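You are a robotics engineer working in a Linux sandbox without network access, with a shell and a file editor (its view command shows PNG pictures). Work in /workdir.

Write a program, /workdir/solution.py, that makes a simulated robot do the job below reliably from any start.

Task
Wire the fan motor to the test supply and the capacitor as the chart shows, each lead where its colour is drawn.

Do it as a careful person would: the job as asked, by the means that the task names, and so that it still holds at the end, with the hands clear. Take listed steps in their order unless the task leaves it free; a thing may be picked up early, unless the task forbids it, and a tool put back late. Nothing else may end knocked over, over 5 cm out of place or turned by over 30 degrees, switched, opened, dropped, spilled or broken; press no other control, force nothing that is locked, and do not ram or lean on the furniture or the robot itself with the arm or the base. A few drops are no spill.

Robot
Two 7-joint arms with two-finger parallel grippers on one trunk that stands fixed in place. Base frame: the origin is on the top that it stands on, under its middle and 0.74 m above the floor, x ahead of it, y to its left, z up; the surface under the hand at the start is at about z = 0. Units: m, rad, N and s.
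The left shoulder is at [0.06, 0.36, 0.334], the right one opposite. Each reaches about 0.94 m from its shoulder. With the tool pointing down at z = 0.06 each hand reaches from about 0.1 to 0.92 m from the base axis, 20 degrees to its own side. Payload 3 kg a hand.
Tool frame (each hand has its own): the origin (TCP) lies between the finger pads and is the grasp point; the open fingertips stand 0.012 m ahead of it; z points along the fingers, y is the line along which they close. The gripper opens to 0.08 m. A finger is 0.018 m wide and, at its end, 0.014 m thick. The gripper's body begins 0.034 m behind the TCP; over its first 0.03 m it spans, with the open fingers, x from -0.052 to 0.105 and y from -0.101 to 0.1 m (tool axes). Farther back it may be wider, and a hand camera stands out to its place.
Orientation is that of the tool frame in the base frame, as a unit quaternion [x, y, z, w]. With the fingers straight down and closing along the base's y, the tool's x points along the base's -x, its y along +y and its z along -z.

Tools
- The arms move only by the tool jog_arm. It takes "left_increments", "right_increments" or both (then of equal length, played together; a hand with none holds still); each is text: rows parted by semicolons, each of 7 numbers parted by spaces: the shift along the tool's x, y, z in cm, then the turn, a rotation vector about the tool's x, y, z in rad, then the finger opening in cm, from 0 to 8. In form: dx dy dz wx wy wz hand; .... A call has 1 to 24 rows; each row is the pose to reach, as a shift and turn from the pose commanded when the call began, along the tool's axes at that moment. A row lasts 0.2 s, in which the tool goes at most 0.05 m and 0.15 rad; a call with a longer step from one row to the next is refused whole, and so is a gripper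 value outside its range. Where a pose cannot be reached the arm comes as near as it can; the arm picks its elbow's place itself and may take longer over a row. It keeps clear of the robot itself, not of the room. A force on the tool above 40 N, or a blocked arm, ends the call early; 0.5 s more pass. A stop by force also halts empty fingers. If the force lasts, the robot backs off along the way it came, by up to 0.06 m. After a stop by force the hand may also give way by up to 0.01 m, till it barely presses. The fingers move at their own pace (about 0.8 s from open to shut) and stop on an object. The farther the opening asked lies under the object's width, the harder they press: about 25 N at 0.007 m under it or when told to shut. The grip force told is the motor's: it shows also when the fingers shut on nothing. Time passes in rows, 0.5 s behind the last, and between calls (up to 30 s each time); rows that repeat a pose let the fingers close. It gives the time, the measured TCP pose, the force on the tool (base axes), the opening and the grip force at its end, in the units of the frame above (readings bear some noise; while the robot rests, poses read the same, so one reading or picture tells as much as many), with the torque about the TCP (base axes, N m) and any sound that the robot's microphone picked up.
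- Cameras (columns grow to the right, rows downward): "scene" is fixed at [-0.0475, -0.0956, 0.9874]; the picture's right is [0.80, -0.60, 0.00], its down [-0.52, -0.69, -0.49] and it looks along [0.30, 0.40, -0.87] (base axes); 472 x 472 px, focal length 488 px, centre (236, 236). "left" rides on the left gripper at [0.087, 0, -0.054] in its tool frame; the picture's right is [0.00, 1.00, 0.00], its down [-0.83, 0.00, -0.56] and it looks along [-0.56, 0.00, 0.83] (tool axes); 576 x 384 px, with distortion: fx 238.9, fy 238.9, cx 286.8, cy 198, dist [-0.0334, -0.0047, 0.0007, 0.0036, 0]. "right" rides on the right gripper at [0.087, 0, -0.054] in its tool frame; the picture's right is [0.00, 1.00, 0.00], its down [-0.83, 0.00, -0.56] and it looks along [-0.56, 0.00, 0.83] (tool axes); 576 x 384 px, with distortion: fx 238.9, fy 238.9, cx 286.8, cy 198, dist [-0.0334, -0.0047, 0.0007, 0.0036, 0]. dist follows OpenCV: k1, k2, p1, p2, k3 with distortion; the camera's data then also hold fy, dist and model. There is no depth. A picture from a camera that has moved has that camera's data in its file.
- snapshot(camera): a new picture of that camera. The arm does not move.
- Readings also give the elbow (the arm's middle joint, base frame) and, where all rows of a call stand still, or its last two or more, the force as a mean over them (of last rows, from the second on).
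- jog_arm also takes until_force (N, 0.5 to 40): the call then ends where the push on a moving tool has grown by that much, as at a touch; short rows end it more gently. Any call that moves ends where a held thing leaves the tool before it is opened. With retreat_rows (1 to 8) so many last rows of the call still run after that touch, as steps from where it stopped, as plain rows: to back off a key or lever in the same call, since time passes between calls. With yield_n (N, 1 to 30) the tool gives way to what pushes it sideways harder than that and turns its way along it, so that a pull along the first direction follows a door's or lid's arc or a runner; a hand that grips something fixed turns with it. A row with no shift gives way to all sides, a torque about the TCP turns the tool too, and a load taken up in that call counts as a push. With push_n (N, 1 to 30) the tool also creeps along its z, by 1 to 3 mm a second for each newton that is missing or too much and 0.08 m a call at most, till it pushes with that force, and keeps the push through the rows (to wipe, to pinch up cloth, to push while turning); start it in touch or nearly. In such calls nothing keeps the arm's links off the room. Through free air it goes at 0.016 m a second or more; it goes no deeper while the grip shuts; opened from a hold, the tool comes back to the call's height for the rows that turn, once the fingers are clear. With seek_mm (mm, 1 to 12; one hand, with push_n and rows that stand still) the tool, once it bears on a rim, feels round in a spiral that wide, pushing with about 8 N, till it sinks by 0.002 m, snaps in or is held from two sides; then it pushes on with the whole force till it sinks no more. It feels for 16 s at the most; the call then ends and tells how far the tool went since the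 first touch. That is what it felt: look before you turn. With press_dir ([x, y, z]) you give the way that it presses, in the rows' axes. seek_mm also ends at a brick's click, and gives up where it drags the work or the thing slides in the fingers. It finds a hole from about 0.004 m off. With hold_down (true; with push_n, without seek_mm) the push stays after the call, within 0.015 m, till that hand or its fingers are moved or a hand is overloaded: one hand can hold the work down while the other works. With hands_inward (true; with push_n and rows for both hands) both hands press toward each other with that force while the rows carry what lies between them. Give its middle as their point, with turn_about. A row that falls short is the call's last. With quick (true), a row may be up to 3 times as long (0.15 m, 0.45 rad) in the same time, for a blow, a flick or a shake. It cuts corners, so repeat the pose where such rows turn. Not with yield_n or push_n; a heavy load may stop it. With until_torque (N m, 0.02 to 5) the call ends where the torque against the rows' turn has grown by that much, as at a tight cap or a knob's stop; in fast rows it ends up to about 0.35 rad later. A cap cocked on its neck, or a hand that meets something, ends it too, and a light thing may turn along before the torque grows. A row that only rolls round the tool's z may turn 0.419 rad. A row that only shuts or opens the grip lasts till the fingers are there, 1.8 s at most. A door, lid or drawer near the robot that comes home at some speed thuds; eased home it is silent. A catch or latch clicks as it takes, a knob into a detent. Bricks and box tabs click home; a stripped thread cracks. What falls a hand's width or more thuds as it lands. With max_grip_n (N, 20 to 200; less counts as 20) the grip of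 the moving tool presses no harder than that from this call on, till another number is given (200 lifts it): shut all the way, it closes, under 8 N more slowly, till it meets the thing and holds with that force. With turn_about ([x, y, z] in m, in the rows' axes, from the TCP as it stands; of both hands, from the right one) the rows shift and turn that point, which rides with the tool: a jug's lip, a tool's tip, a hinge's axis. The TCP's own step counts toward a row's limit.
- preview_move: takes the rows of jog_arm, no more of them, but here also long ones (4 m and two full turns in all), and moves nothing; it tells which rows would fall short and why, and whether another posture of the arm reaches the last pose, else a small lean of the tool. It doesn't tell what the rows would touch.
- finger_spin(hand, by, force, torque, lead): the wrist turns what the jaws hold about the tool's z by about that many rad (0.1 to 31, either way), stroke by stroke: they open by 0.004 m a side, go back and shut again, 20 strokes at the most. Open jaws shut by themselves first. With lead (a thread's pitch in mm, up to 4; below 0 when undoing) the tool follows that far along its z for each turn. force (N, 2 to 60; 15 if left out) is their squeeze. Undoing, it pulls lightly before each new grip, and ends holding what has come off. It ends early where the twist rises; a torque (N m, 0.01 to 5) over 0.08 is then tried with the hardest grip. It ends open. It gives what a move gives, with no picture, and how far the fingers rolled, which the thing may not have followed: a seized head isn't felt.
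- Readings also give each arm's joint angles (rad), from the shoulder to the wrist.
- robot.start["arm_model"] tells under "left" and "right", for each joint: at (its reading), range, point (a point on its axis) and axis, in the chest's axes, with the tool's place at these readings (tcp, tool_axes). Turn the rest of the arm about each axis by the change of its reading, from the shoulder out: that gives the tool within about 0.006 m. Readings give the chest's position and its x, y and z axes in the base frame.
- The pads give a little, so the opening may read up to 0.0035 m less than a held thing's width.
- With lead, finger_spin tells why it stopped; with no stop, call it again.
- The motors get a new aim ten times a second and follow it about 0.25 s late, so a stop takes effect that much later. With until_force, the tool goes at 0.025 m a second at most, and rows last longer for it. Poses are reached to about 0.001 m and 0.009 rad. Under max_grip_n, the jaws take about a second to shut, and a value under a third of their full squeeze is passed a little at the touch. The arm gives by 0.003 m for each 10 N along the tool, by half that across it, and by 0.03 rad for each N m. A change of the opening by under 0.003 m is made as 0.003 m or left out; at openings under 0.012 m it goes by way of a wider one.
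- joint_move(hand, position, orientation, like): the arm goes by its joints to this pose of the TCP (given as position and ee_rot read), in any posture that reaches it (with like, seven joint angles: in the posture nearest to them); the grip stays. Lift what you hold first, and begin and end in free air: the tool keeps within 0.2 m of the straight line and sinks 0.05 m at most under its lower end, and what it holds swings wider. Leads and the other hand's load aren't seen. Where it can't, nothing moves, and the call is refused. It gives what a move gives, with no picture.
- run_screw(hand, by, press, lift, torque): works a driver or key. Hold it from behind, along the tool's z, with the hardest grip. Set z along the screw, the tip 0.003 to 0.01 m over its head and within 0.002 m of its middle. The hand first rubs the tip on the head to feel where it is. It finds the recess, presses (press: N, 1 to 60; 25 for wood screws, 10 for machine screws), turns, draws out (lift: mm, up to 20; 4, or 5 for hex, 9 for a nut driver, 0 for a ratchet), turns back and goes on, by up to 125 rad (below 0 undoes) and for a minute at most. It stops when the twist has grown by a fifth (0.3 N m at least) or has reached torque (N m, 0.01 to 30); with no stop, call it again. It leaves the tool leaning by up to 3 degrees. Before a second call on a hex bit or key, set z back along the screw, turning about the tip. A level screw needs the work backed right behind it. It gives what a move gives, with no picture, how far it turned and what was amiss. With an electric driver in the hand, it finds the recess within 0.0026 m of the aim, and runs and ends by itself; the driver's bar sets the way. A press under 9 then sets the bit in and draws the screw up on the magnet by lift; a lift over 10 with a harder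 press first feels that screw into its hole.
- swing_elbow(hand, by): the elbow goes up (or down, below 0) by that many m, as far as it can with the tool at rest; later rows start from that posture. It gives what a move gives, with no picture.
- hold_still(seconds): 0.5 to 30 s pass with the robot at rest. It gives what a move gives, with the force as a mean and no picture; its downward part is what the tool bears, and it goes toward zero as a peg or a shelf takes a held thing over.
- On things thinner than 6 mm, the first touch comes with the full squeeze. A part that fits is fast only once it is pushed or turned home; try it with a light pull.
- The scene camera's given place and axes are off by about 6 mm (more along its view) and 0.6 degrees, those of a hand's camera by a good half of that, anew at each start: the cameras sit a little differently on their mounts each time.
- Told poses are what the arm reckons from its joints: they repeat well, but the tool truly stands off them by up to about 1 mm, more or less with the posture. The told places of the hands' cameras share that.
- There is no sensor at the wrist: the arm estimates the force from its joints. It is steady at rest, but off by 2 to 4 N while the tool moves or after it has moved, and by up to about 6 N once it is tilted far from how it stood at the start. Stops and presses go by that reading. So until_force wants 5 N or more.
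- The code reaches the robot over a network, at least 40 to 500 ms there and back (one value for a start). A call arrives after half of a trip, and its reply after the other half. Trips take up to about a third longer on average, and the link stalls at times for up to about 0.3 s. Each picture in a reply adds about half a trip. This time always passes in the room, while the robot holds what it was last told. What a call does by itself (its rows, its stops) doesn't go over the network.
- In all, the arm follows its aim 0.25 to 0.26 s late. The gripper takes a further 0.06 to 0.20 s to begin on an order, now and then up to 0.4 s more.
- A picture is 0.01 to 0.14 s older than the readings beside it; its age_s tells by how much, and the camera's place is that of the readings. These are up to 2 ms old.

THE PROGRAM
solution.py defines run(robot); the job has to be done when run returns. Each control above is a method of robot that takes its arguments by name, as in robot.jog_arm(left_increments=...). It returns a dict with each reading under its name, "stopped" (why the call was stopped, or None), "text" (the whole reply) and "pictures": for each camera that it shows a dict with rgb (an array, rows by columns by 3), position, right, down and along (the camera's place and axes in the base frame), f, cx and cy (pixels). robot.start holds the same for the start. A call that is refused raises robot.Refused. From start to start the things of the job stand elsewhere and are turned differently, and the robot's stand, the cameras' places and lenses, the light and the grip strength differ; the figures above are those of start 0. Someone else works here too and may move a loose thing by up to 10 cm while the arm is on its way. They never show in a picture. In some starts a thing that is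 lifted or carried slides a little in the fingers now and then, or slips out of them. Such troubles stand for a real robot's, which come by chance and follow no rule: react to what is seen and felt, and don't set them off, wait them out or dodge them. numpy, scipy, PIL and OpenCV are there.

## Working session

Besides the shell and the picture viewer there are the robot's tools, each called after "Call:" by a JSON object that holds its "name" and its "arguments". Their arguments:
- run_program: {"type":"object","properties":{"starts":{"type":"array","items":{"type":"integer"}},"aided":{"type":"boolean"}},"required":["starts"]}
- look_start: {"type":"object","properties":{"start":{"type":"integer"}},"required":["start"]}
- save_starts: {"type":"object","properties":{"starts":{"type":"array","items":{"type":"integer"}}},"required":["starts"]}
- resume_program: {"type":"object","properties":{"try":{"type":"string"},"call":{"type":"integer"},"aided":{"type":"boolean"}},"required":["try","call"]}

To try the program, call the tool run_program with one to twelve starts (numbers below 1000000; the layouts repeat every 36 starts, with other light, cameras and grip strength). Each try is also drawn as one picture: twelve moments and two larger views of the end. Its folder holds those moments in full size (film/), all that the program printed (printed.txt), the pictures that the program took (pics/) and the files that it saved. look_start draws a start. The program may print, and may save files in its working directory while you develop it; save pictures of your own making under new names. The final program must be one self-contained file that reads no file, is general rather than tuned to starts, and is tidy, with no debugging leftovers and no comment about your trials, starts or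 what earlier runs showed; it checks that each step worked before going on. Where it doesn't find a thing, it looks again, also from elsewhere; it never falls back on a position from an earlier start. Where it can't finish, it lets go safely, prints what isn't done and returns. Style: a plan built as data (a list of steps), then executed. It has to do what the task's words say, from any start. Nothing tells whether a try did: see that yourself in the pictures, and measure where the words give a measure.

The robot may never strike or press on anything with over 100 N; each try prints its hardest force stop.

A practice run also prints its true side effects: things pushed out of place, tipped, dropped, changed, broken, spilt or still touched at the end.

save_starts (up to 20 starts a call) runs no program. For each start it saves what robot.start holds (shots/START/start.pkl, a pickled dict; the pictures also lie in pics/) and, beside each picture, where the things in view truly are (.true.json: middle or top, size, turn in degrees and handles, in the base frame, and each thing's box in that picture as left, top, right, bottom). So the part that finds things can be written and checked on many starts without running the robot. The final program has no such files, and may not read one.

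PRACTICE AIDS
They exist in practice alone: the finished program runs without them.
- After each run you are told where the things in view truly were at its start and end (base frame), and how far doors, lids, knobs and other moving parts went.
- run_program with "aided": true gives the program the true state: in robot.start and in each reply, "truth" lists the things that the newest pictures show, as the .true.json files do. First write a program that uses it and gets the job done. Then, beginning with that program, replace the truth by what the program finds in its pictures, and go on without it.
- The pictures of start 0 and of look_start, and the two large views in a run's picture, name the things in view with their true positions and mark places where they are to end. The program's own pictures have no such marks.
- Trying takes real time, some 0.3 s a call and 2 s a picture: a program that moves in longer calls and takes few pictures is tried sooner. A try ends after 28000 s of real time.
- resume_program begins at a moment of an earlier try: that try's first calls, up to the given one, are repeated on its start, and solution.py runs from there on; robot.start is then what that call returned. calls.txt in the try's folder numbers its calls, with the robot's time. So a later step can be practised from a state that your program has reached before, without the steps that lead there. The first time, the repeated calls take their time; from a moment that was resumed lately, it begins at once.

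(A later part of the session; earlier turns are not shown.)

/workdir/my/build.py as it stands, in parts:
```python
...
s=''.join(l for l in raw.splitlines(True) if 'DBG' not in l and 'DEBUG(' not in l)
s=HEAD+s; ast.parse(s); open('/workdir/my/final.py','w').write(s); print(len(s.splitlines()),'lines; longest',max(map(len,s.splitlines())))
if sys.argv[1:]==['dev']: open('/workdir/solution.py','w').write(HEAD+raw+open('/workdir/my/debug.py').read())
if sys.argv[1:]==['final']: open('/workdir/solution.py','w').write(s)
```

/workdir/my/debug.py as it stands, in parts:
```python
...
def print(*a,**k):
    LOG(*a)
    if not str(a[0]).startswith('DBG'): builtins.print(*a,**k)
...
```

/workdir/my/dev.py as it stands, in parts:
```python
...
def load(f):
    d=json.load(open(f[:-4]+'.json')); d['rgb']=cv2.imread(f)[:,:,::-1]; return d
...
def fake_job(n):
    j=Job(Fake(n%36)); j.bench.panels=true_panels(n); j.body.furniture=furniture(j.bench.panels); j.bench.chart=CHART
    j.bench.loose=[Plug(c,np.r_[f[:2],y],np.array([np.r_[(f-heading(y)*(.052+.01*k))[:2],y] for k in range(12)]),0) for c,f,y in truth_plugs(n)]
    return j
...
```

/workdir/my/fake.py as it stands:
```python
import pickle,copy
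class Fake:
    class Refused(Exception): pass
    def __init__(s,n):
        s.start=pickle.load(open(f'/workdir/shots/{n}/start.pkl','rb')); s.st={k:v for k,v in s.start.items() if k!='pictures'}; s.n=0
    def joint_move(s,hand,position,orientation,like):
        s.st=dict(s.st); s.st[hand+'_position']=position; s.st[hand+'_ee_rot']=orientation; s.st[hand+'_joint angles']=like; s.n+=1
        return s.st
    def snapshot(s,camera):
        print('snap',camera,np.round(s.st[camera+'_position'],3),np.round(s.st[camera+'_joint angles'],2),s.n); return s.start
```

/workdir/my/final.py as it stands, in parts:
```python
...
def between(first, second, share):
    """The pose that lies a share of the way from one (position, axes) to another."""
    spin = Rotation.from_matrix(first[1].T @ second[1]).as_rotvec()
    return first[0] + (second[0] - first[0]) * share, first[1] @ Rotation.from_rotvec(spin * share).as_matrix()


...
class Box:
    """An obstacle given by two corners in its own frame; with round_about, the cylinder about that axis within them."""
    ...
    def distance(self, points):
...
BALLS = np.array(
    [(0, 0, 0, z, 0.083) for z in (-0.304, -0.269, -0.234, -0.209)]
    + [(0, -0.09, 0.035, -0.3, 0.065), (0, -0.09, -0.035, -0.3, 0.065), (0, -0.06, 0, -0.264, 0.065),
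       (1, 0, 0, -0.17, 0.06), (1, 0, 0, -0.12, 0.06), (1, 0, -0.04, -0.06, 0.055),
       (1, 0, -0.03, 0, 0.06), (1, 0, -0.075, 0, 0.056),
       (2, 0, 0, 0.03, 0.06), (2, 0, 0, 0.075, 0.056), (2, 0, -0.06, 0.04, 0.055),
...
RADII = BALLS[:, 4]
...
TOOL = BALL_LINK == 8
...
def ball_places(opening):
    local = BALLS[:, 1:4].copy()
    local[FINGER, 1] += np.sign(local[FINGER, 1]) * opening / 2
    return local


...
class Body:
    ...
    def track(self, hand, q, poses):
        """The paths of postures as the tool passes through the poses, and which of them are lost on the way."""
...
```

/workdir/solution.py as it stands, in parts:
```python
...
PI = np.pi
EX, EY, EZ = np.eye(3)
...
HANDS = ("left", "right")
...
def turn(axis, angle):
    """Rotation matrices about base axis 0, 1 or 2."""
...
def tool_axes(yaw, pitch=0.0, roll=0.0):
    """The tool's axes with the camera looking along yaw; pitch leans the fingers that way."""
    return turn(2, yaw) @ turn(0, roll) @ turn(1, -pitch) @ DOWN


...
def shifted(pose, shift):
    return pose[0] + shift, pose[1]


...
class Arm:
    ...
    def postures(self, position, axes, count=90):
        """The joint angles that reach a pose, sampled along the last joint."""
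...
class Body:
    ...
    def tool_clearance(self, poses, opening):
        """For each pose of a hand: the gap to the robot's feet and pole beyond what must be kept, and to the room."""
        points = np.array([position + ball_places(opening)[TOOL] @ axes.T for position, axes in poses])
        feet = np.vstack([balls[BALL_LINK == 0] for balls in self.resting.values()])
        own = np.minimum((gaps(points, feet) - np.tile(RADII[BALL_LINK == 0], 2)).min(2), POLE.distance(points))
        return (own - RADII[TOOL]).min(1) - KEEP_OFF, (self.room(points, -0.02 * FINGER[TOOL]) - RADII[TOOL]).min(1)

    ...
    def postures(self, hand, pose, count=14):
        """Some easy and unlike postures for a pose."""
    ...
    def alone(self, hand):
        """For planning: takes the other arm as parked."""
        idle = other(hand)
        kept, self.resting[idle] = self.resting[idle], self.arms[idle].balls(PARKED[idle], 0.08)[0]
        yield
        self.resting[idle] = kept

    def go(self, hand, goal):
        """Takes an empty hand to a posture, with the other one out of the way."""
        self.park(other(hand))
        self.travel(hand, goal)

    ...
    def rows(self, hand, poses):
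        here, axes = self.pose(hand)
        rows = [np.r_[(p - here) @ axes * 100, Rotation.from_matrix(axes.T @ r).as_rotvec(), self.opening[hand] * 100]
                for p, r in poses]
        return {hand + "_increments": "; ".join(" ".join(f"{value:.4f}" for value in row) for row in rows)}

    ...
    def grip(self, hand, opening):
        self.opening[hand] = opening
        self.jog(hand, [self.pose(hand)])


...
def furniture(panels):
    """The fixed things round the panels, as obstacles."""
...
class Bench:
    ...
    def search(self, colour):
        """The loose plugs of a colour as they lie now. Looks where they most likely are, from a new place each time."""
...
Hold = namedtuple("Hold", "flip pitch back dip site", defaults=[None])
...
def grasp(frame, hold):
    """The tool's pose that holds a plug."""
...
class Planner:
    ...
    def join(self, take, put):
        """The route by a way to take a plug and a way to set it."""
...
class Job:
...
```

```bash
cd /workdir && cat my/dev.py my/sub.py my/e_guard.py my/t42.py my/t38.py; cat my/debug.py my/build.py; cat src/panels.py
```

```text
import glob,json,sys,time,pickle,os
for f in ('src/core','src/motion','src/vision','src/leads','src/panels','src/bench','src/plan','src/task'): exec(open(f'/workdir/{f}.py').read())
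np.set_printoptions(precision=4,suppress=True,linewidth=170)
def load(f):
    d=json.load(open(f[:-4]+'.json')); d['rgb']=cv2.imread(f)[:,:,::-1]; return d
def pics(run,cam='left'): return [f for f in sorted(glob.glob(f'/workdir/runs/{run}/pics/*_{cam}.png')) if '/000_' not in f]
def truth_plugs(n):
    out={}
    for f in glob.glob(f'/workdir/shots/{n%36}/pics/*.true.json')+glob.glob(f'/workdir/runs/007_start{n}/pics/*.true.json'):
        for t in json.load(open(f))['things']:
            if t['name'].endswith(' plug') and 'yaw' in t:
                d=heading(np.radians(t['yaw']+90)); out[tuple(np.round(t['centre'][:2],2))]=(t['name'].split()[0],np.array(t['centre'])*[1,1,0]+[0,0,.0065]+.012*d,np.arctan2(d[1],d[0]))
    return list(out.values())
OFFS={**{n:(0,0) for n in range(36)},4:(-.05,-.05),32:(-.05,0),10:(-.05,.05),27:(-.05,.05),29:(-.05,.05),2:(0,-.05),11:(0,-.05),25:(0,-.05)}
def draw(v,items,name=None,k=1):
    im=(255*(v.rgb/255)**.8).astype(np.uint8)[:,:,::-1].copy()
    if k!=1: im=cv2.resize(im,None,fx=k,fy=k,interpolation=cv2.INTER_CUBIC)
    for spot,txt in items:
        P=(v.project(place(spot,np.array([(.018,0),(0,0),(0,.0065),(-.028,.0065),(-.028,-.0065),(0,-.0065),(0,0)])))+.5)*k-.5
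        cv2.polylines(im,[np.round(P*8).astype(np.int32)],False,(0,255,0),1,cv2.LINE_AA,3); cv2.putText(im,txt,tuple(int(a) for a in P[0]+6),0,.35,(255,255,255),1)
    if name: cv2.putText(im,name,(3,12),0,.45,(0,255,255),1)
    return im
def sheet(ims,cols,f='/workdir/my/z.png'):
    ims=list(ims)
    while len(ims)%cols: ims.append(ims[0]*0)
    cv2.imwrite(f,np.vstack([np.hstack(ims[i:i+cols]) for i in range(0,len(ims),cols)]))
def crop(v,spot,txt='',half=.04,S=250,img=None):
    c=v.project(place(spot,np.array([(-.01,0)])))[0]; h=max(int(half*v.focal[0]/abs((place(spot,np.zeros((1,2)))[0]-v.position)@v.axes[:,2])),12); k=S/(2*h); x0,y0=int(c[0])-h,int(c[1])-h
    src=(255*(v.rgb/255)**.8).astype(np.uint8)[:,:,::-1] if img is None else cv2.cvtColor((np.clip(img,0,1)*255).astype(np.uint8),cv2.COLOR_GRAY2BGR)
    im=cv2.resize(cv2.copyMakeBorder(src,400,400,400,400,0)[y0+400:y0+400+2*h,x0+400:x0+400+2*h],(S,S),interpolation=cv2.INTER_CUBIC)
    P=(v.project(place(spot,np.array([(.018,0),(0,.0065),(-.028,.0065),(-.028,-.0065),(0,-.0065)])))+.5-[x0,y0])*k-.5
    for p in P: cv2.circle(im,tuple(int(round(a)) for a in p),1,(0,255,0),-1)
    cv2.putText(im,txt,(3,12),0,.4,(0,255,255),1); return im
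def overlay(v,B,k=2,g=.7):
    im=cv2.resize((255*(v.rgb/255)**g).astype(np.uint8)[:,:,::-1],None,fx=k,fy=k,interpolation=cv2.INTER_CUBIC)
    def line(P):
        if (((P-v.position)@v.axes[:,2])<.03).any(): return
        cv2.polylines(im,[np.round(((v.project(P)+.5)*k-.5)*8).astype(np.int32)],False,(0,255,0),1,cv2.LINE_AA,3)
    for b in B:
        if b.round_about is not None:
            a=np.linspace(0,2*PI,30); j=b.round_about
            for s in (-1,1):
                L=np.zeros((30,3)); L[:,j]=s*b.half[j]; L[:,j-1]=np.cos(a)*b.half[j-1]; L[:,j-2]=np.sin(a)*b.half[j-1]; line(b.middle+L@b.axes.T)
            continue
        for j in range(3):
            for s in ((1,1),(1,-1),(-1,1),(-1,-1)):
                L=np.zeros((8,3)); L[:,j]=np.linspace(-1,1,8); L[:,j-1],L[:,j-2]=s; line(b.middle+(L*b.half)@b.axes.T)
    return im

def DEBUG(*a): pass
def true_panels(n):
    ox,oy=OFFS[n%36]; return np.array([[.26+ox,.645+oy],[.26+ox,.49+oy],[.26+ox,.225+oy]])
CHART=dict(LIVE='red',MAIN='red',NEUTRAL='black',COMMON='black',LINK='yellow',FEED='yellow',START='blue',OUT='blue')
exec(open('/workdir/my/fake.py').read())
def fake_job(n):
    j=Job(Fake(n%36)); j.bench.panels=true_panels(n); j.body.furniture=furniture(j.bench.panels); j.bench.chart=CHART
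    j.bench.loose=[Plug(c,np.r_[f[:2],y],np.array([np.r_[(f-heading(y)*(.052+.01*k))[:2],y] for k in range(12)]),0) for c,f,y in truth_plugs(n)]
    return j
def scatter(x,y,c,xr,yr,cr,W=560,H=380,gx=None,gy=None):
    im=np.full((H,W,3),255,np.uint8); X=lambda v:int((v-xr[0])/(xr[1]-xr[0])*W); Y=lambda v:int(H-(v-yr[0])/(yr[1]-yr[0])*H)
    for v in np.arange(np.ceil(xr[0]/gx)*gx,xr[1],gx): cv2.line(im,(X(v),0),(X(v),H),(215,)*3); cv2.putText(im,'%g'%round(v,4),(X(v)+2,H-3),0,.35,(0,0,0))
    for v in np.arange(np.ceil(yr[0]/gy)*gy,yr[1],gy): cv2.line(im,(0,Y(v)),(W,Y(v)),(215,)*3); cv2.putText(im,'%g'%round(v,4),(2,Y(v)-2),0,.35,(0,0,0))
    col=cv2.applyColorMap((ramp(np.array(c,float),*cr)*255).astype(np.uint8)[:,None],cv2.COLORMAP_JET)[:,0]
    for a,b,k in zip(x,y,col): cv2.circle(im,(X(a),Y(b)),2,[int(v*.85) for v in k],-1)
    return im
def sub(f,a,b):
    f='/workdir/'+f; s=open(f).read(); assert s.count(a)==1,(f,s.count(a),a); open(f,'w').write(s.replace(a,b))
def cut(f,a,b,new):
    f='/workdir/'+f; s=open(f).read(); i=s.index(a); j=s.index(b,i); open(f,'w').write(s[:i]+new+s[j:])
for f in ('src/core','src/motion','src/vision','src/leads','src/panels','src/bench','src/plan','src/task','my/debug'): exec(compile(open(f'/workdir/{f}.py').read(),f,'exec'))
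def run(robot):
    import time
    job=Job(robot); b=job.body; b.furniture=furniture(np.array([[.26,.645],[.26,.49],[.26,.225]])); rng=np.random.default_rng(int(robot.start['pictures']['left']['rgb'].sum()))
    out=[]; foot=b.arms['left'].shoulder*[1,1,0]
    for h in HANDS: b.grip(h,.02)
    for hand,az0,yaw0 in [('right',-60,y) for y in (0,-90,90,180)]+[('right',0,y) for y in (0,180)]+[('left',a,y) for a in (-55,0,55) for y in (0,90,180,-90)]:
        pose=(foot+.3*heading(np.radians(az0))+.25*EZ,tool_axes(np.radians(yaw0)))
        with b.alone(hand): q=b.postures(hand,pose)
        if not len(q): continue
        try: b.go(hand,q[0])
        except Trouble as e: print(e); continue
        t=time.time(); n=0
        for _ in range(70):
            az=np.radians(az0+rng.uniform(-35,35)); z=rng.choice([.016,.05,.05,.08,.08,.13])
            R=tool_axes(np.radians(yaw0+rng.uniform(-45,45)),*np.radians(rng.normal(size=2)*rng.choice([0,12,22])))
            rs=np.arange(.33,.05,-.001); own=b.tool_clearance([(foot+r*heading(az)+z*EZ,R) for r in rs],.02)[0]
            i=np.flatnonzero((own<0)&(rs<.26))
            if not len(i): continue
            r0=rs[i[0]]; P=lambda r,z:foot+r*heading(az)+z*EZ
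            poses=[(P(r0+.06,.22),R),(P(r0+.04,z),R)]+[(P(r0+.04-.003*k,z),R) for k in range(1,23)]
            try: txt=robot.preview_move(**b.rows(hand,poses))['text']
            except robot.Refused as e: txt='REF '+str(e)
            out.append((hand,b.joints(hand),b.joints(other(hand)),poses,txt))
        LOG(hand,az0,yaw0,len(out),time.time()-t); pickle.dump(out,open('guard.pkl','wb'))
exec(open('/workdir/my/t30.py').read().split("def one")[0]); P=builtins.print
order=['LINK','FEED','START','OUT','COMMON','NEUTRAL','MAIN','LIVE']
def one(a):
    n,s=a; j=fake_job(n); b=j.bench; b.loose=[]; b.seated=set(order[:order.index(s)])
    return f'{n} {s} '+' '.join(f"{w.hand[0]}{w.hold.flip}/{np.degrees(w.hold.pitch):.0f}/{np.degrees(Rotation.from_matrix(held_frame(w.poses[-1],w.hold)[1]).as_rotvec()[0]):.0f}/{w.hold.back*1e3:.0f}{'g'*int(w.poses[2][0][0]-w.poses[1][0][0]<.025)}:{w.costs.min():.1f}" for w in sorted(j.planner.ways_to_socket(s),key=lambda w:w.costs.min())[:60])
if __name__=='__main__':
    with Pool(2) as p:
        for o in p.imap(one,[(int(n),s) for n in sys.argv[1].split(',') for s in (sys.argv[2:] or order)]): P(o)
exec(open('/workdir/my/t30.py').read().split("def one")[0]); P=builtins.print
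exec(open('/workdir/my/why.py').read())
n,s=int(sys.argv[1]),sys.argv[2]; spot=np.array([float(a) for a in sys.argv[3:6]])*[1,1,PI/180]
j=fake_job(n); b=j.bench; B=j.body; pl=j.planner; order=['LINK','FEED','START','OUT','COMMON','NEUTRAL','MAIN','LIVE']; b.seated=set(order[:order.index(s)])
H=Plug(CHART[s],spot,np.zeros((0,3)),0); b.loose=[H]; puts=pl.ways_to_socket(s); b.set_clutter(H)
takes=pl.ways_to_plug(H,{p[:2] for p in puts},SKEWS)
for t in takes:
  for p in puts:
    if t[:2]==p[:2]:
        r=pl.join(t,p); h=t.hand; A=B.arms[h]
        with B.alone(h): own,room=B.clearance(h,r.path[2:-1],.013)
        i=np.unravel_index(own.argmin(),own.shape); k=np.unravel_index(room.argmin(),room.shape); sl=np.minimum(r.path-A.range[:,0],A.range[:,1]-r.path); m=np.unravel_index(sl.argmin(),sl.shape)
        P(desc(r),t.hold.back,'take %.1f put %.1f'%(t.costs.min(),p.costs.min()),'own %.0f@%d L%d'%(own[i]*1e3,i[0],BALL_LINK[i[1]]),'room %.0f@%d L%d'%(room[k]*1e3,k[0],BALL_LINK[k[1]]),'slack %.2f@%d j%d'%(sl[m],m[0],m[1]+1),'step %.2f'%np.abs(np.diff(r.path[1:],axis=0)).max(),why(),'q7',r.path[[0,-1],6].round(2))
P('puts',' '.join(f"{w.hand[0]}{w.hold.flip}/{np.degrees(w.hold.pitch):.0f}/{np.degrees(Rotation.from_matrix(held_frame(w.poses[-1],w.hold)[1]).as_rotvec()[0]):.0f}/{w.hold.back*1e3:.0f}:{w.costs.min():.1f}" for w in puts))
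al=pl.ways_to_plug(H,[(h,k) for h in HANDS for k in PLUG_HOLDS],SKEWS)
P('takes',' '.join(f"{w.hand[0]}{w.hold.flip}/{np.degrees(w.hold.pitch):.0f}/{w.hold.back*1e3:.0f}{'s'*(w.opening==WIDE)}:{w.costs.min():.1f}" for w in al))
import json,builtins
_log=open('log.txt','w')
def LOG(*a): builtins.print(*a,file=_log,flush=True)
def print(*a,**k):
    LOG(*a)
    if not str(a[0]).startswith('DBG'): builtins.print(*a,**k)
def DEBUG(job,tag):
    b=job.body; be=job.bench
    if isinstance(tag,tuple): job.home=tag; return
    if tag.startswith('press'):
        h=job.held.take.hand; s=b.state
        LOG('DBG p'+tag[5:],((b.pose(h)[0]-job.home[0])*1000).round(1),'SNAP' if b.snapped else str(np.round(s[h+'_ft_force']).astype(int)),*(['sunk%.1f'%(1000*s.get(f'the {h} tool went since the first touch',[0])[0]),'' if s['stopped'] else 'MISS'] if tag=='press12' else [(s['stopped'] or '')[28:60]]))
    if tag=='survey':
        LOG('panels',be.panels.round(4).tolist(),'mounts',{h:(m*1000).round(1).tolist() for h,m in be.mounts.items()},'t',b.state['time_s'],''.join(c[0] for c in be.chart.values()))
        json.dump({'panels':be.panels.tolist(),'mounts':{h:m.tolist() for h,m in be.mounts.items()}},open('cal.json','w'))
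    if tag in('grip','before') and 'truth' in b.robot.start:
        hand,colour,hold=job.held.take.hand,job.held.take.plug.colour,job.held.take.hold
        r=b.robot.snapshot(camera=hand); p,a=b.pose(hand); p0,a0=grasp((np.zeros(3),np.eye(3)),hold); F=a@a0.T; o=p-F@p0
        T=[t for t in r['truth'] if t['name']==colour+' plug']
        if T:
            t=min(T,key=lambda t:norm(np.array(t['centre'])-p))
            LOG('  ',tag,'inhand',((np.array(t['centre'])-o)@F*1000+[12,0,0]).round(1),'tilt',t.get('tilt'),'w',b.width(hand),*(['F',np.round(b.state[hand+'_ft_force']).astype(int)] if tag=='before' else []),'t',b.state['time_s'])
        else: LOG('  ',tag,'no truth')
    if tag=='end': LOG('end',b.state['time_s'],sorted(be.seated))
import pickle
_pic=Bench.picture; _count=[0]
def _picture(self,hand):
    r=self.body.robot.snapshot(camera=hand); _count[0]+=1
    if self.panels is not None:
        pickle.dump(dict(hand=hand,pic=r['pictures'][hand],truth=r.get('truth'),state={k:v for k,v in self.body.state.items() if k not in('pictures','truth')},seated=set(self.seated),loose=[tuple(p) for p in self.loose],taken=self.taken,mounts=self.mounts,panels=self.panels,resting=self.body.resting),open(f'snap{_count[0]:02d}.pkl','wb'))
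    return View(r['pictures'][hand],self.mounts[hand])
Bench.picture=_picture
_note=Bench.note
def _n(self,hand,view,least=0.6):
    o=_note(self,hand,view,least); LOG('DBG note',_count[0],' '.join(f'{p.colour[:3]}({p.spot[0]:.3f},{p.spot[1]:.3f},{np.degrees(wrap(p.spot[2])):.0f}){len(p.cable)}' for p in self.loose if p.seen==self.taken)); return o
Bench.note=_n
_take=Job.take
def _t(self,route):
    w=route.take; h=w.hold; p=route.put.plug; f=lambda s:f'({s[0]:.3f},{s[1]:.3f},{np.degrees(wrap(s[2])):.0f})'
    LOG(f"GO {w.plug.colour}{f(w.plug.spot)} {w.hand[0]}{h.flip}/{np.degrees(h.pitch):.0f}",'cable%.0f'%(100*np.hypot(*h.site[:2])) if h.site else 'skew' if w.opening==WIDE else '','->',f(p.spot) if p else 'socket',f"cost {route.cost:.1f} t {self.body.state['time_s']:.0f} snap {_count[0]}")
    return _take(self,route)
Job.take=_t
PATIENCE=1700
import re,ast,sys
HEAD='''"""Wires the fan motor to the test supply and the capacitor as the chart shows.

The hand cameras find the sockets, read the chart and find the loose plugs. A plan of steps then seats the plugs one by
one. Each is taken, carried on a route that lays its lead clear of the robot, and pushed in until it snaps.
"""
'''
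raw=''.join(open(f'/workdir/src/{f}.py').read() for f in ('core','motion','vision','leads','panels','bench','plan','task'))
s=''.join(l for l in raw.splitlines(True) if 'DBG' not in l and 'DEBUG(' not in l)
s=HEAD+s; ast.parse(s); open('/workdir/my/final.py','w').write(s); print(len(s.splitlines()),'lines; longest',max(map(len,s.splitlines())))
if sys.argv[1:]==['dev']: open('/workdir/solution.py','w').write(HEAD+raw+open('/workdir/my/debug.py').read())
if sys.argv[1:]==['final']: open('/workdir/solution.py','w').write(s)


# ---------------------------------------------------------------- the three panels

# The sockets from left to right, as the chart draws them too: name, panel and offset from the panel's middle.
SUPPLY, MOTOR, CAPACITOR = range(3)
SOCKETS = (("LIVE", SUPPLY, 0.02), ("NEUTRAL", SUPPLY, -0.02),
           ("COMMON", MOTOR, 0.06), ("MAIN", MOTOR, 0.02), ("LINK", MOTOR, -0.02), ("START", MOTOR, -0.06),
           ("FEED", CAPACITOR, 0.02), ("OUT", CAPACITOR, -0.02))
NAMES = [name for name, _, _ in SOCKETS]
PANEL, ALONG = (np.array([socket[k] for socket in SOCKETS]) for k in (1, 2))
PANEL_OF = {name: panel for name, panel, _ in SOCKETS}
PANEL_GAPS = np.array([0.155, 0.0, -0.265])
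PAD_CORNER = np.array([0.009, 0.0087, -0.0058])


def socket_places(panels):
    """The mouths of the sockets, from the (x, y) of the panels' faces."""
    return np.c_[panels[PANEL, 0], panels[PANEL, 1] + ALONG, np.full(len(PANEL), SOCKET_HEIGHT)]


def match_panels(rings):
    """Rough places of the panels that explain most rings, and how many sockets were seen."""
    pattern = socket_places(np.c_[np.zeros(3), PANEL_GAPS])[:, :2]
    shifts = (rings[:, None, :2] - pattern).reshape(-1, 2)
    near = norm(shifts[:, None, None] + pattern[:, None] - rings[:, :2]) < 0.015
    best = (near.any(2).sum(1) + 0.01 * near.sum((1, 2))).argmax()
    sockets, seen = np.nonzero(near[best])
    return (rings[seen, :2] - pattern[sockets]).mean(0) + np.c_[np.zeros(3), PANEL_GAPS], len(set(sockets))


def sight_sockets(view, panels):
    """The sockets whose rings show clearly near their expected places, as (number, pixel)."""
    sightings = []
    for number, mouth in enumerate(socket_places(panels)):
        if unit(mouth - view.position)[0] > 0.3 and norm(mouth - view.position) < 0.45:
            ring = fit_ring(view, mouth, reach=0.004)
            ring = ring and fit_ring(view, ring[0])
            if ring and ring[2] > 0.75 and abs(ring[1] / RING - 1) < 0.15:
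                sightings.append((number, view.project(ring[0])))
    return sightings


def sight_pads(view, position, axes, opening):
    """The corners where the dark pads meet the white fingers, as (point, pixel)."""
    image, sightings = whiteness(view), []
    for side in (-1, 1):
        corner = (PAD_CORNER + EY * opening / 2) * [1, side, 1]
        edges = np.r_[np.linspace(0.002, 0.015, 8)[:, None] * EZ, np.linspace(0.002, 0.012, 8)[:, None] * -EX]
        spot, across = corner, EY * side * 0.0007
        for step in (0.0005, 0.0001):
            spots = spot + grid(np.arange(-26, 27), np.arange(-26, 27), [0]) * step
            points = spots[:, None] + edges
            rise = (view.sample(image, position + (points + across) @ axes.T, 0.0)
                    - view.sample(image, position + (points - across) @ axes.T, 9.0))
            score = np.sqrt(np.maximum(rise, 0)).reshape(-1, 2, 8).mean(2).prod(1)
            spot = spots[score.argmax()]
        if score.max() > 0.3:
            sightings.append((position + axes @ corner, view.project(position + axes @ spot)))
    return sightings


def adjust(sightings, panels):
    """The panels' places and the cameras' mounts that best explain sightings (hand, view, socket or point, pixel)."""
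    def misses(values):
        mounts, places = dict(zip(HANDS, values[:12].reshape(2, 6))), values[12:].reshape(3, 2)
        mouths, out = socket_places(places), []
        for hand, view, seen, pixel in sightings:
            view.correct(mounts[hand])
            point = seen if np.ndim(seen) else mouths[seen]
            out.append((view.project(point) - pixel) / (0.1 + 0.06 / norm(point - view.position)))
        return np.concatenate(out + [values[:12] / np.tile([0.0035] * 3 + [0.006] * 3, 2),
                                     (places - panels).ravel() / 0.03])

    values = least_squares(misses, np.r_[np.zeros(12), panels.ravel()], loss="soft_l1", x_scale=0.003).x
    return values[12:].reshape(3, 2), dict(zip(HANDS, values[:12].reshape(2, 6)))


def easel_frame(panels):
    """The middle of the chart's lower edge, and its axes: x up the sheet, y to the left."""
    return np.r_[panels[MOTOR] + [0.151, -0.05], 0.14], turn(1, -np.radians(68))


def furniture(panels):
    """The fixed things round the panels, as obstacles."""
    supply, motor, capacitor = np.c_[panels, np.zeros(3)]
    return [Box((0, -0.055, 0), (0.078, 0.055, 0.126), supply), Box((0, -0.055, 0), (0.14, 0.055, 0.004), supply),
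            Box((0, -0.085, 0), (0.028, 0.085, 0.086), motor), Box((0, -0.085, 0), (0.14, 0.085, 0.004), motor),
            Box((0.04, -0.025, 0.04), (0.13, 0.064, 0.13), motor, round_about=1),
            Box((0.05, -0.025, 0), (0.12, 0.064, 0.06), motor), Box((0.08, -0.08, 0.08), (0.09, 0, 0.09), motor),
            Box((0, -0.049, 0), (0.028, 0.049, 0.086), capacitor), Box((0, -0.049, 0), (0.14, 0.049, 0.004), capacitor),
            Box((0.026, -0.026, 0), (0.078, 0.026, 0.135), capacitor, round_about=2),
            Box((0, -0.22, -0.02), (0.3, 0.22, 0), *easel_frame(panels)),
            Box((0.18, -0.225, 0), (0.33, -0.195, 0.15), motor), Box((0.18, 0.115, 0), (0.33, 0.145, 0.15), motor),
            Box((-2, 0.53, 0), (2, 1, 2), motor), Box((-0.09, -1.3, 0), (0.6, -0.62, 0.15), motor),
            Box((0.14, -1.3, 0), (0.6, -0.59, 0.27), motor)]


def read_chart(view, panels):
    """The colour that the chart draws at each socket, or None if its row of dots is not all seen."""
    origin, axes = easel_frame(panels)
    up, left = np.meshgrid(np.arange(0.01, 0.28, 0.001), np.arange(0.21, -0.21, -0.001), indexing="ij")
    tint = view.sample(tints(view), origin + np.stack([up, left, 0 * up], -1) @ axes.T)
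    light, red, blue = np.moveaxis(np.nan_to_num(tint - np.nanmedian(tint, (0, 1))), -1, 0)
    inks = {"red": red > 0.55, "yellow": (blue < -0.55) & (red < 0.45), "blue": blue - red > 0.6,
            "black": (light < -0.65) & (np.abs(red) < 0.25) & (np.abs(blue) < 0.25)}
    dots = []
    for colour, ink in inks.items():
        depth = ndimage.distance_transform_edt(ink)
        labels, count = ndimage.label(depth > 4.5)
        dots += [(*ndimage.center_of_mass(labels == i), colour) for i in range(1, count + 1) if depth[labels == i].max() < 11]
    for level, _, _ in dots:
        row = [colour for height, _, colour in sorted(dots, key=lambda dot: dot[1]) if abs(height - level) < 7]
        if sorted(row) == sorted(COLOURS * 2):
            return dict(zip(NAMES, row))
    return None
```

```bash
cd /workdir && python -c "
import pickle
o=pickle.load(open('my/oracle.pkl','rb'))
print(type(o),len(o))
it=list(o.items()) if isinstance(o,dict) else o
print(it[:5])
"; cat my/t45.py my/t46.py my/t47.py
```

```text
<class 'list'> 2850
[('left', 0.43, 0, 0, -45, 0.02, 'left hand would fall short: row 1 (row 1: joint 5, 6, 7 at its end (1 is at the shoulder); short by 0.102 m and 0.541 rad; another posture of the arm reaches the last pose)'), ('left', 0.43, 0, 0, -45, 0.060000000000000005, 'left hand would fall short: row 1 (row 1: joint 6, 7 at its end (1 is at the shoulder); short by 0.104 m and 0.541 rad; another posture of the arm reaches the last pose)'), ('left', 0.43, 0, 0, -45, 0.08, 'left hand would fall short: row 1 (row 1: joint 6, 7 at its end (1 is at the shoulder); short by 0.107 m and 0.541 rad; another posture of the arm reaches the last pose)'), ('left', 0.43, 0, 0, -45, 0.09, 'left hand would fall short: row 1 (row 1: joint 6, 7 at its end (1 is at the shoulder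); short by 0.109 m and 0.541 rad; another posture of the arm reaches the last pose)'), ('left', 0.43, 0, 0, -45, 0.095, 'left hand would fall short: row 1 (row 1: joint 6, 7 at its end (1 is at the shoulder); short by 0.111 m and 0.541 rad; no clear posture reaches the last pose from here; it does with the tool turned by [-0.262, 0.0, 0.0] rad about the base axes)')]
exec(open('/workdir/my/dev.py').read())
import re
D=sum([pickle.load(open(f'/workdir/runs/045_start{n}/guard.pkl','rb')) for n in (7,9)],[])
j=fake_job(7); b=j.body; foot=b.arms['left'].shoulder*[1,1,0]; S=[]
for hand,q,qo,poses,txt in D:
    m=re.search(r"\(row (\d+): the arm would meet the (robot's body|.*?);",txt)
    if not m or 'no clear posture' not in txt: continue
    k=int(m.group(1))
    if k<3: continue
    p,R=poses[k-1]; p=(p+poses[k-2][0])/2
    S.append((hand,p,R,k,m.group(2)))
pickle.dump(S,open('/workdir/my/guard.pkl','wb'))
print(len(S),set(s[4] for s in S))
own=b.tool_clearance([s[1:3] for s in S],.02)[0]*1e3
d=np.array([unit((foot-s[1])*[1,1,0])@s[2] for s in S]); ang=np.degrees(np.arctan2(d[:,1],d[:,0])); el=np.degrees(np.arcsin(d[:,2]))
H=np.array([s[0]=='right' for s in S]); z=np.array([s[1][2] for s in S]); r=np.array([norm((s[1]-foot)[:2]) for s in S])

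ims=[scatter(ang[H==h],own[H==h],el[H==h],(-180,180),(-25,40),(-30,30),gx=30,gy=5) for h in (0,1)]
V=np.array([s[2][2,2] for s in S])<-.999
ims+=[scatter((d[:,0]*r)[V&(H==h)],np.abs(d[:,1]*r)[V&(H==h)],z[V&(H==h)],(-.2,.24),(-.02,.278),(0,.14),gx=.04,gy=.04) for h in (0,1)]
sheet(ims,2)
exec(open('/workdir/my/dev.py').read())
import re
D=sum([pickle.load(open(f'/workdir/runs/045_start{n}/guard.pkl','rb')) for n in (7,9)],[])
j=fake_job(7); b=j.body; foot=b.arms['left'].shoulder*[1,1,0]; S=[]
for hand,q,qo,poses,txt in D:
    m=re.search(r"\(row (\d+): the arm would meet the (.*?);",txt)
    if not m or hand!='right': continue
    k=int(m.group(1))
    if k<4: continue
    p,R=poses[k-1]; p=(p+poses[k-2][0])/2; P=[b.arms[hand].pose(q)]+poses[:2]+[(p,R)]
    path,lost=b.track(hand,q[None],[between(x,y,s) for x,y in zip(P,P[1:]) for s in np.linspace(.2,1,5)])
    if lost[0]: continue
    S.append((p,R,path[0,-1],qo,m.group(2),'no clear posture' in txt))
pickle.dump(S,open('/workdir/my/guard.pkl','wb'))
exec(open('/workdir/my/dev.py').read())
S=pickle.load(open('/workdir/my/guard.pkl','rb')); j=fake_job(7); b=j.body; foot=b.arms['left'].shoulder*[1,1,0]
import collections; print(collections.Counter(s[4:] for s in S))
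b.resting['left']=b.arms['left'].balls(S[0][3],.08)[0]
for kind in ("robot's body",'other arm'):
    T=[s for s in S if s[4]==kind]; Q=np.array([s[2] for s in T]); own=b.clearance('right',Q,.02)[0]*1e3; B=b.arms['right'].balls(Q,.02)
    print(kind)
    for i in np.unique(own.argmin(1)):
        m=own.argmin(1)==i
        if m.sum()>3: print('  ',BALLS[i],m.sum(),np.percentile(own[m,i],[5,25,50,75,95]).round(1),'by z',[ (round(float(np.median(own[mm,i])),0) if mm.any() else None) for lo,hi in ((0,.1),(.1,.13),(.13,.15),(.15,.17),(.17,.2),(.2,1)) for mm in [m&(B[:,i,2]>lo)&(B[:,i,2]<=hi)]])
```

```bash
cd /workdir && cat > my/e_guard2.py <<'EOF'
for f in ('src/core','src/motion','src/vision','src/leads','src/panels','src/bench','src/plan','src/task','my/debug'): exec(compile(open(f'/workdir/{f}.py').read(),f,'exec'))
def run(robot):
    import time,re
    job=Job(robot); b=job.body; b.furniture=furniture(np.array([[.26,.645],[.26,.49],[.26,.225]]))
    out=[]; foot=b.arms['left'].shoulder*[1,1,0]
    for h in HANDS: b.grip(h,.02)
    hand='right'
    for flip in (1,0):
        pose=(np.array([.28,.18,.27]),tool_axes(PI*flip))
        with b.alone(hand): q=b.postures(hand,pose)
        b.go(hand,q[0])
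        for y,pitch,roll in product((.295,.255,.34) if flip else (.295,.255),(-6,0,6,12) if flip else (0,10,20),(0,10,20,25,30,35,40,45,50)):
            hold=Hold(flip,np.radians(pitch),.012,.004); G=lambda x:grasp((np.array([x,y,.042]),turn(0,np.radians(roll))),hold)
            xs=np.arange(.33,.05,-.001); own=b.tool_clearance([G(x) for x in xs],.02)[0]
            i=np.flatnonzero(own<0); x0=xs[i[0]] if len(i) else .12
            res=[]
            for step in (.005,.0005):
                X=x0+step*(10-np.arange(22)); poses=[shifted(G(x0+.07),.15*EZ),G(x0+.06)]+[G(x) for x in X]
                txt=robot.preview_move(**b.rows(hand,poses))['text']
                m=re.search(r"\(row (\d+): (.*?);",txt)
                if not m or int(m.group(1))<3: res.append((None,txt[:200])); break
                x0=X[int(m.group(1))-3]; res.append((x0,m.group(2)))
            out.append((flip,y,pitch,roll,xs[i[0]] if len(i) else None,res))
        pickle.dump(out,open('guard2.pkl','wb'))
EOF
cp my/e_guard2.py solution.py
```

```text
(no output)
```

Call:
{"name": "run_program", "arguments": {"starts": [7], "aided": true}}

```text
start 7: the program ran to its end; ended at 41 s after 326 calls; force stops 0; side effects: none; picture: runs/046_start7/film.png
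truly, at the start (base frame, m): black patch lead middle [0.17, 0.741, 0.003]; red patch lead middle [0.347, 0.89, 0.003]; yellow patch lead middle [0.145, -0.023, 0.003]; yellow plug middle [0.133, 0.09, 0.007], turned -7.0 degrees; yellow plug middle [0.185, 0.084, 0.007], turned -7.0 degrees; blue patch lead middle [0.288, 0.008, 0.003]; blue plug middle [0.3, 0.121, 0.007], turned -19.0 degrees; blue plug middle [0.349, 0.104, 0.007], turned -19.0 degrees
truly, at the end (base frame, m): black patch lead middle [0.17, 0.741, 0.003]; red patch lead middle [0.347, 0.89, 0.003]; yellow patch lead middle [0.145, -0.023, 0.003]; yellow plug middle [0.133, 0.09, 0.007], turned -7.0 degrees; yellow plug middle [0.185, 0.084, 0.007], turned -7.0 degrees; blue patch lead middle [0.288, 0.008, 0.003]; blue plug middle [0.3, 0.121, 0.007], turned -19.0 degrees; blue plug middle [0.349, 0.104, 0.007], turned -19.0 degrees; slot wedge middle [0.246, -0.185, 0.039], turned -90.0 degrees
```

```bash
cd /workdir && cp bak/sol_044.py solution.py && python -c "
import pickle,itertools
o=pickle.load(open('runs/046_start7/guard2.pkl','rb'))
print('rolls 0,10,20,25,30,35,40,45,50 : real(model)')
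for k,g in itertools.groupby(o,key=lambda r:r[:3]):
    print(k,' '.join('%s(%s)%s'%('%.1f'%(r[5][-1][0]*1e3) if r[5][-1][0] else '-', '%.0f'%(r[4]*1e3) if r[4] else '-', '' if 'body' in r[5][-1][1] else '*') for r in g))
print(set(r[5][-1][1][:120] for r in o))
"
```

```text
rolls 0,10,20,25,30,35,40,45,50 : real(model)
(1, 0.295, -6) 207.5(209) 201.5(203) 194.0(194) 189.0(189) 184.0(186) 183.0(183) 181.5(180) 179.0(175) 176.0(171)
(1, 0.295, 0) 213.5(215) 208.0(209) 201.0(202) 196.5(197) 191.5(193) 189.5(190) 187.5(187) 185.0(183) 181.5(178)
(1, 0.295, 6) 223.0(223) 214.0(215) 207.5(209) 204.0(205) 199.5(200) 196.5(197) 194.0(193) 191.5(189) 187.5(184)
(1, 0.295, 12) 231.0(230) 222.5(223) 214.0(215) 211.0(212) 208.0(208) 204.0(204) 201.0(200) 198.0(196) 194.0(191)
(1, 0.255, -6) 185.5(188) 183.5(185) 180.0(179) 176.5(174) 174.0(169) 169.0(164) 163.5(158) 156.5(150) 147.0(140)
(1, 0.255, 0) 197.5(198) 191.5(192) 186.5(187) 183.5(182) 179.5(176) 174.5(170) 169.5(164) 163.0(156) 154.0(146)
(1, 0.255, 6) 209.5(207) 201.5(201) 193.5(194) 190.5(189) 186.5(183) 181.5(176) 174.5(169) 168.0(161) 159.5(151)
(1, 0.255, 12) 222.5(217) 212.5(211) 202.5(201) 198.0(197) 193.0(191) 189.0(184) 182.0(175) 174.0(167) 165.5(157)
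(1, 0.34, -6) 217.0(221) 217.0(220) 215.5(218) 214.5(217) 212.5(215) 211.0(213) 209.0(210) 207.0(208) 205.0(205)
(1, 0.34, 0) 223.0(227) 223.0(227) 222.0(225) 221.0(223) 219.5(222) 218.5(220) 216.5(218) 214.5(216) 212.5(213)
(1, 0.34, 6) 232.5(235) 231.5(234) 228.5(231) 226.5(229) 225.5(228) 224.5(226) 223.0(225) 221.5(223) 220.0(220)
(1, 0.34, 12) 241.0(243) 241.0(241) 237.5(239) 235.5(237) 233.0(235) 230.5(232) 229.0(231) 228.0(229) 226.5(227)
(0, 0.295, 0) 268.0(260) 259.0(252) 245.5(242) 236.5(236) 228.5(230) 221.5(222) 214.0(213) 203.5(202) 189.5(184)
(0, 0.295, 10) 280.0(272) 273.5(265) 265.0(256) 259.5(252) 253.0(247) 246.5(243) 239.0(238) 234.0(233) 229.0(228)
(0, 0.295, 20) 288.5(279) 285.0(275) 279.5(270) 277.0(267) 273.5(265) 270.5(262) 266.5(260) 263.0(257) -(255)*
(0, 0.255, 0) 226.0(216) 187.5(192) 184.0(187) 181.5(182) 178.5(176) 174.0(170) 168.5(164) 162.0(156) 152.5(146)
(0, 0.255, 10) 238.0(226) 202.5(207) 194.5(199) 192.0(194) 188.5(189) 184.0(181) 178.5(173) -(165)* 210.0(155)
(0, 0.255, 20) 247.0(233) 229.5(224) 210.0(214) 205.0(207) 199.5(202) 195.0(195) 189.5(187) -(176)* -(166)*
{"the arm would meet the robot's body", 'right hand would fall short: row 2, 3, 4, 5, 6, 7, 8, 9, 10, 11, 12, 13, 14, 15, 16, 17, 18, 19, 20, 21, 22, 23, 24 (row'}
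```

```bash
cd /workdir && cat > my/t48.py <<'EOF'
exec(open('/workdir/my/dev.py').read())
import re
D=sum([pickle.load(open(f'/workdir/runs/045_start{n}/guard.pkl','rb')) for n in (7,9)],[])
j=fake_job(7); b=j.body; foot=b.arms['left'].shoulder*[1,1,0]; S=[]
print(foot)
for hand,q,qo,poses,txt in D:
    m=re.search(r"\(row (\d+): the arm would meet the (.*?);",txt)
    if not m or hand!='right' or 'body' not in m.group(2): continue
    k=int(m.group(1))
    if k<4: continue
    p,R=poses[k-1]; p=(p+poses[k-2][0])/2; P=[b.arms[hand].pose(q)]+poses[:2]+[(p,R)]
    path,lost=b.track(hand,q[None],[between(x,y,s) for x,y in zip(P,P[1:]) for s in np.linspace(.2,1,5)])
    if lost[0]: continue
    S.append((p,R,0,path[0,-1]))
for flip,y,pitch,roll,_,res in pickle.load(open('/workdir/runs/046_start7/guard2.pkl','rb')):
    if len(res)==2 and res[1][0] and not (flip==0 and roll==50 and pitch): S.append((*grasp((np.array([res[1][0]+.00025,y,.042]),turn(0,np.radians(roll))),Hold(flip,np.radians(pitch),.012,.004)),1,None))
pickle.dump(S,open('/workdir/my/guard3.pkl','wb'))
P=np.array([s[0] for s in S]); R=np.array([s[1] for s in S]); K=np.array([s[2] for s in S])
pts=P[:,None]+np.einsum('nij,kj->nki',R,ball_places(.02)[TOOL])
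for top in (.14,.15,.16,.17,.18):
    F=Box((-.104,-.104,-1),(.104,.104,top),foot,round_about=2); d=(F.distance(pts)-RADII[TOOL])*1e3
    print(top,[np.percentile(d.min(1)[K==k],[2,10,25,50,75,90,98]).round(1) for k in (0,1)])
F=Box((-.104,-.104,-1),(.104,.104,.16),foot,round_about=2); d=(F.distance(pts)-RADII[TOOL])*1e3
B=BALLS[TOOL]
for k in (0,1):
  for i in np.unique(d.argmin(1)):
    m=(d.argmin(1)==i)&(K==k)
    if m.sum()>1:
        az=np.degrees(np.arctan2(*(pts[:,i]-foot)[:,1::-1].T))
        print(k,B[i,1:],m.sum(),np.percentile(d[m,i],[0,10,50,90,100]).round(1),'by az',[(round(float(np.median(d[mm,i])),1) if mm.any() else None) for lo in range(-120,60,30) for mm in [m&(az>lo)&(az<=lo+30)]])
EOF
OMP_NUM_THREADS=1 python my/t48.py
```

```text
[0.0601 0.3599 0.    ]
0.14 [array([-6.8, -4.4, -3. , -1.2,  1.7,  4.3, 10.5]), array([-4.7, -2.9, -1.8, -0.4,  3. ,  4.7,  6.6])]
0.15 [array([-6.9, -4.4, -3.5, -1.3,  1.5,  4.1,  8. ]), array([-4.7, -3.2, -2.2, -0.8,  2. ,  4.6,  6.6])]
0.16 [array([-7.9, -4.6, -3.6, -1.4,  1.4,  4.1,  8. ]), array([-5. , -3.4, -2.3, -0.8,  2. ,  4.6,  6.6])]
0.17 [array([-8.5, -4.6, -3.7, -1.4,  1.4,  4.1,  8. ]), array([-5. , -3.4, -2.3, -0.8,  2. ,  4.6,  6.6])]
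0.18 [array([-8.5, -4.7, -3.7, -1.4,  1.4,  4.1,  8. ]), array([-5. , -3.4, -2.3, -0.8,  2. ,  4.6,  6.6])]
0 [ 0.    -0.078 -0.056  0.021] 4 [-3.4 -3.3 -2.6 -0.1  0.8] by az [None, -0.6, -3.4, -3.2, None, None]
0 [ 0.     0.078 -0.056  0.021] 2 [-4.1 -4.  -3.7 -3.5 -3.4] by az [-3.7, None, None, None, None, None]
0 [-0.006 -0.092 -0.04   0.005] 6 [-5.6 -2.5  1.2  1.4  1.4] by az [None, -2.1, 1.1, 1.3, None, None]
0 [-0.006  0.092 -0.04   0.005] 3 [-1.7 -1.6 -1.2 -0.9 -0.9] by az [None, -1.3, None, -1.2, None, None]
0 [ 0.006 -0.092 -0.04   0.005] 5 [-8.4 -5.6 -1.2  0.6  0.6] by az [None, -1.2, None, None, None, None]
0 [ 0.006  0.092 -0.04   0.005] 3 [-1.6 -1.4 -0.8 -0.5 -0.4] by az [None, None, -1.2, -0.4, None, None]
0 [-0.011 -0.091 -0.06   0.009] 29 [-3.7 -2.2 -1.7  0.5  4. ] by az [None, -1.5, -1.4, -2.1, -2.7, None]
0 [-0.011  0.091 -0.06   0.009] 24 [-4.9 -4.7 -1.6  0.3  1.6] by az [-4.8, -1.5, -1.7, 0.6, None, None]
0 [ 0.011 -0.091 -0.06   0.009] 35 [-5.2 -2.4 -1.4  0.6 11.6] by az [-1.8, -1.4, -1.4, -2.3, None, None]
0 [ 0.011  0.091 -0.06   0.009] 37 [-6.  -4.4 -1.9 -0.9  1.4] by az [None, -1.4, -1.5, -3.5, None, None]
0 [ 0.    -0.075 -0.082  0.026] 28 [-8.5 -6.8 -0.2 10.8 17.4] by az [1.6, -2.1, 6.0, -1.2, 1.4, None]
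0 [ 0.     0.075 -0.082  0.026] 39 [-10.1  -8.6  -3.9   4.8 121.6] by az [121.6, -3.7, -2.3, -6.8, None, None]
0 [ 0.092  0.    -0.062  0.013] 94 [-8.4 -2.5  2.3  5.  33.9] by az [-0.8, 3.7, 3.4, 3.3, -1.4, -4.2]
0 [ 0.095 -0.009 -0.053  0.004] 10 [-4.2 -2.3 -1.   2.1  4. ] by az [None, None, -1.0, -0.1, -4.2, None]
0 [ 0.095  0.009 -0.053  0.004] 20 [-4.5 -3.6  0.   3.8  4.9] by az [-3.6, -1.1, 0.8, 1.5, None, None]
0 [-0.049 -0.015 -0.047  0.003] 31 [-4.5 -4.3 -3.7 -1.1  3.6] by az [None, -1.2, -1.8, -3.8, None, None]
0 [-0.049  0.015 -0.047  0.003] 40 [-6.6 -4.7 -3.8 -1.4 -0.7] by az [None, -3.7, -2.5, -4.3, -5.0, None]
0 [-0.049 -0.015 -0.072  0.003] 8 [-4.9 -4.3 -2.  -0.9  0.5] by az [None, -2.0, -0.5, -2.2, -4.9, None]
0 [-0.049  0.015 -0.072  0.003] 8 [-4.6 -4.2 -1.9 -1.2 -1.1] by az [None, -1.1, -1.4, -2.4, -3.0, None]
0 [ 0.    -0.007  0.003  0.009] 7 [-7.2 -3.3  1.   2.1  2.3] by az [None, 1.0, 1.3, -0.7, None, None]
0 [0.    0.007 0.003 0.009] 7 [-1.9 -1.4  1.1  1.8  1.9] by az [None, 1.8, -0.1, 0.2, -1.1, None]
1 [-0.006 -0.092 -0.04   0.005] 11 [2.8 3.1 3.3 3.7 3.9] by az [None, None, 3.4, 3.1, None, None]
1 [ 0.006  0.092 -0.04   0.005] 3 [2.3 2.4 2.7 2.9 2.9] by az [None, None, 2.7, None, None, None]
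1 [-0.011 -0.091 -0.06   0.009] 33 [-2.6 -2.5 -0.3  2.   3.3] by az [None, None, 1.6, -1.2, None, None]
1 [ 0.011  0.091 -0.06   0.009] 11 [-3.6 -3.4 -1.9  1.4  1.5] by az [None, None, -0.6, -3.2, None, None]
1 [ 0.    -0.075 -0.082  0.026] 15 [-5.  -4.5 -1.6  1.   4.9] by az [None, None, -0.8, -2.0, None, None]
1 [ 0.     0.075 -0.082  0.026] 5 [-6.1 -6.  -5.3 -4.7 -4.6] by az [None, None, -4.9, -5.7, None, None]
1 [ 0.092  0.    -0.062  0.013] 14 [4.7 5.4 5.9 6.6 7.3] by az [None, None, 5.9, None, None, None]
1 [ 0.095  0.009 -0.053  0.004] 15 [-0.9 -0.7  0.2  4.3  4.7] by az [None, 0.2, 1.0, None, None, None]
1 [-0.049 -0.015 -0.047  0.003] 37 [-4.7 -3.3 -1.8 -0.8 -0. ] by az [None, None, -0.8, -2.2, None, None]
1 [-0.049 -0.015 -0.072  0.003] 11 [-3.4 -2.9 -2.  -0.6 -0.4] by az [None, None, -1.1, -2.0, None, None]
```

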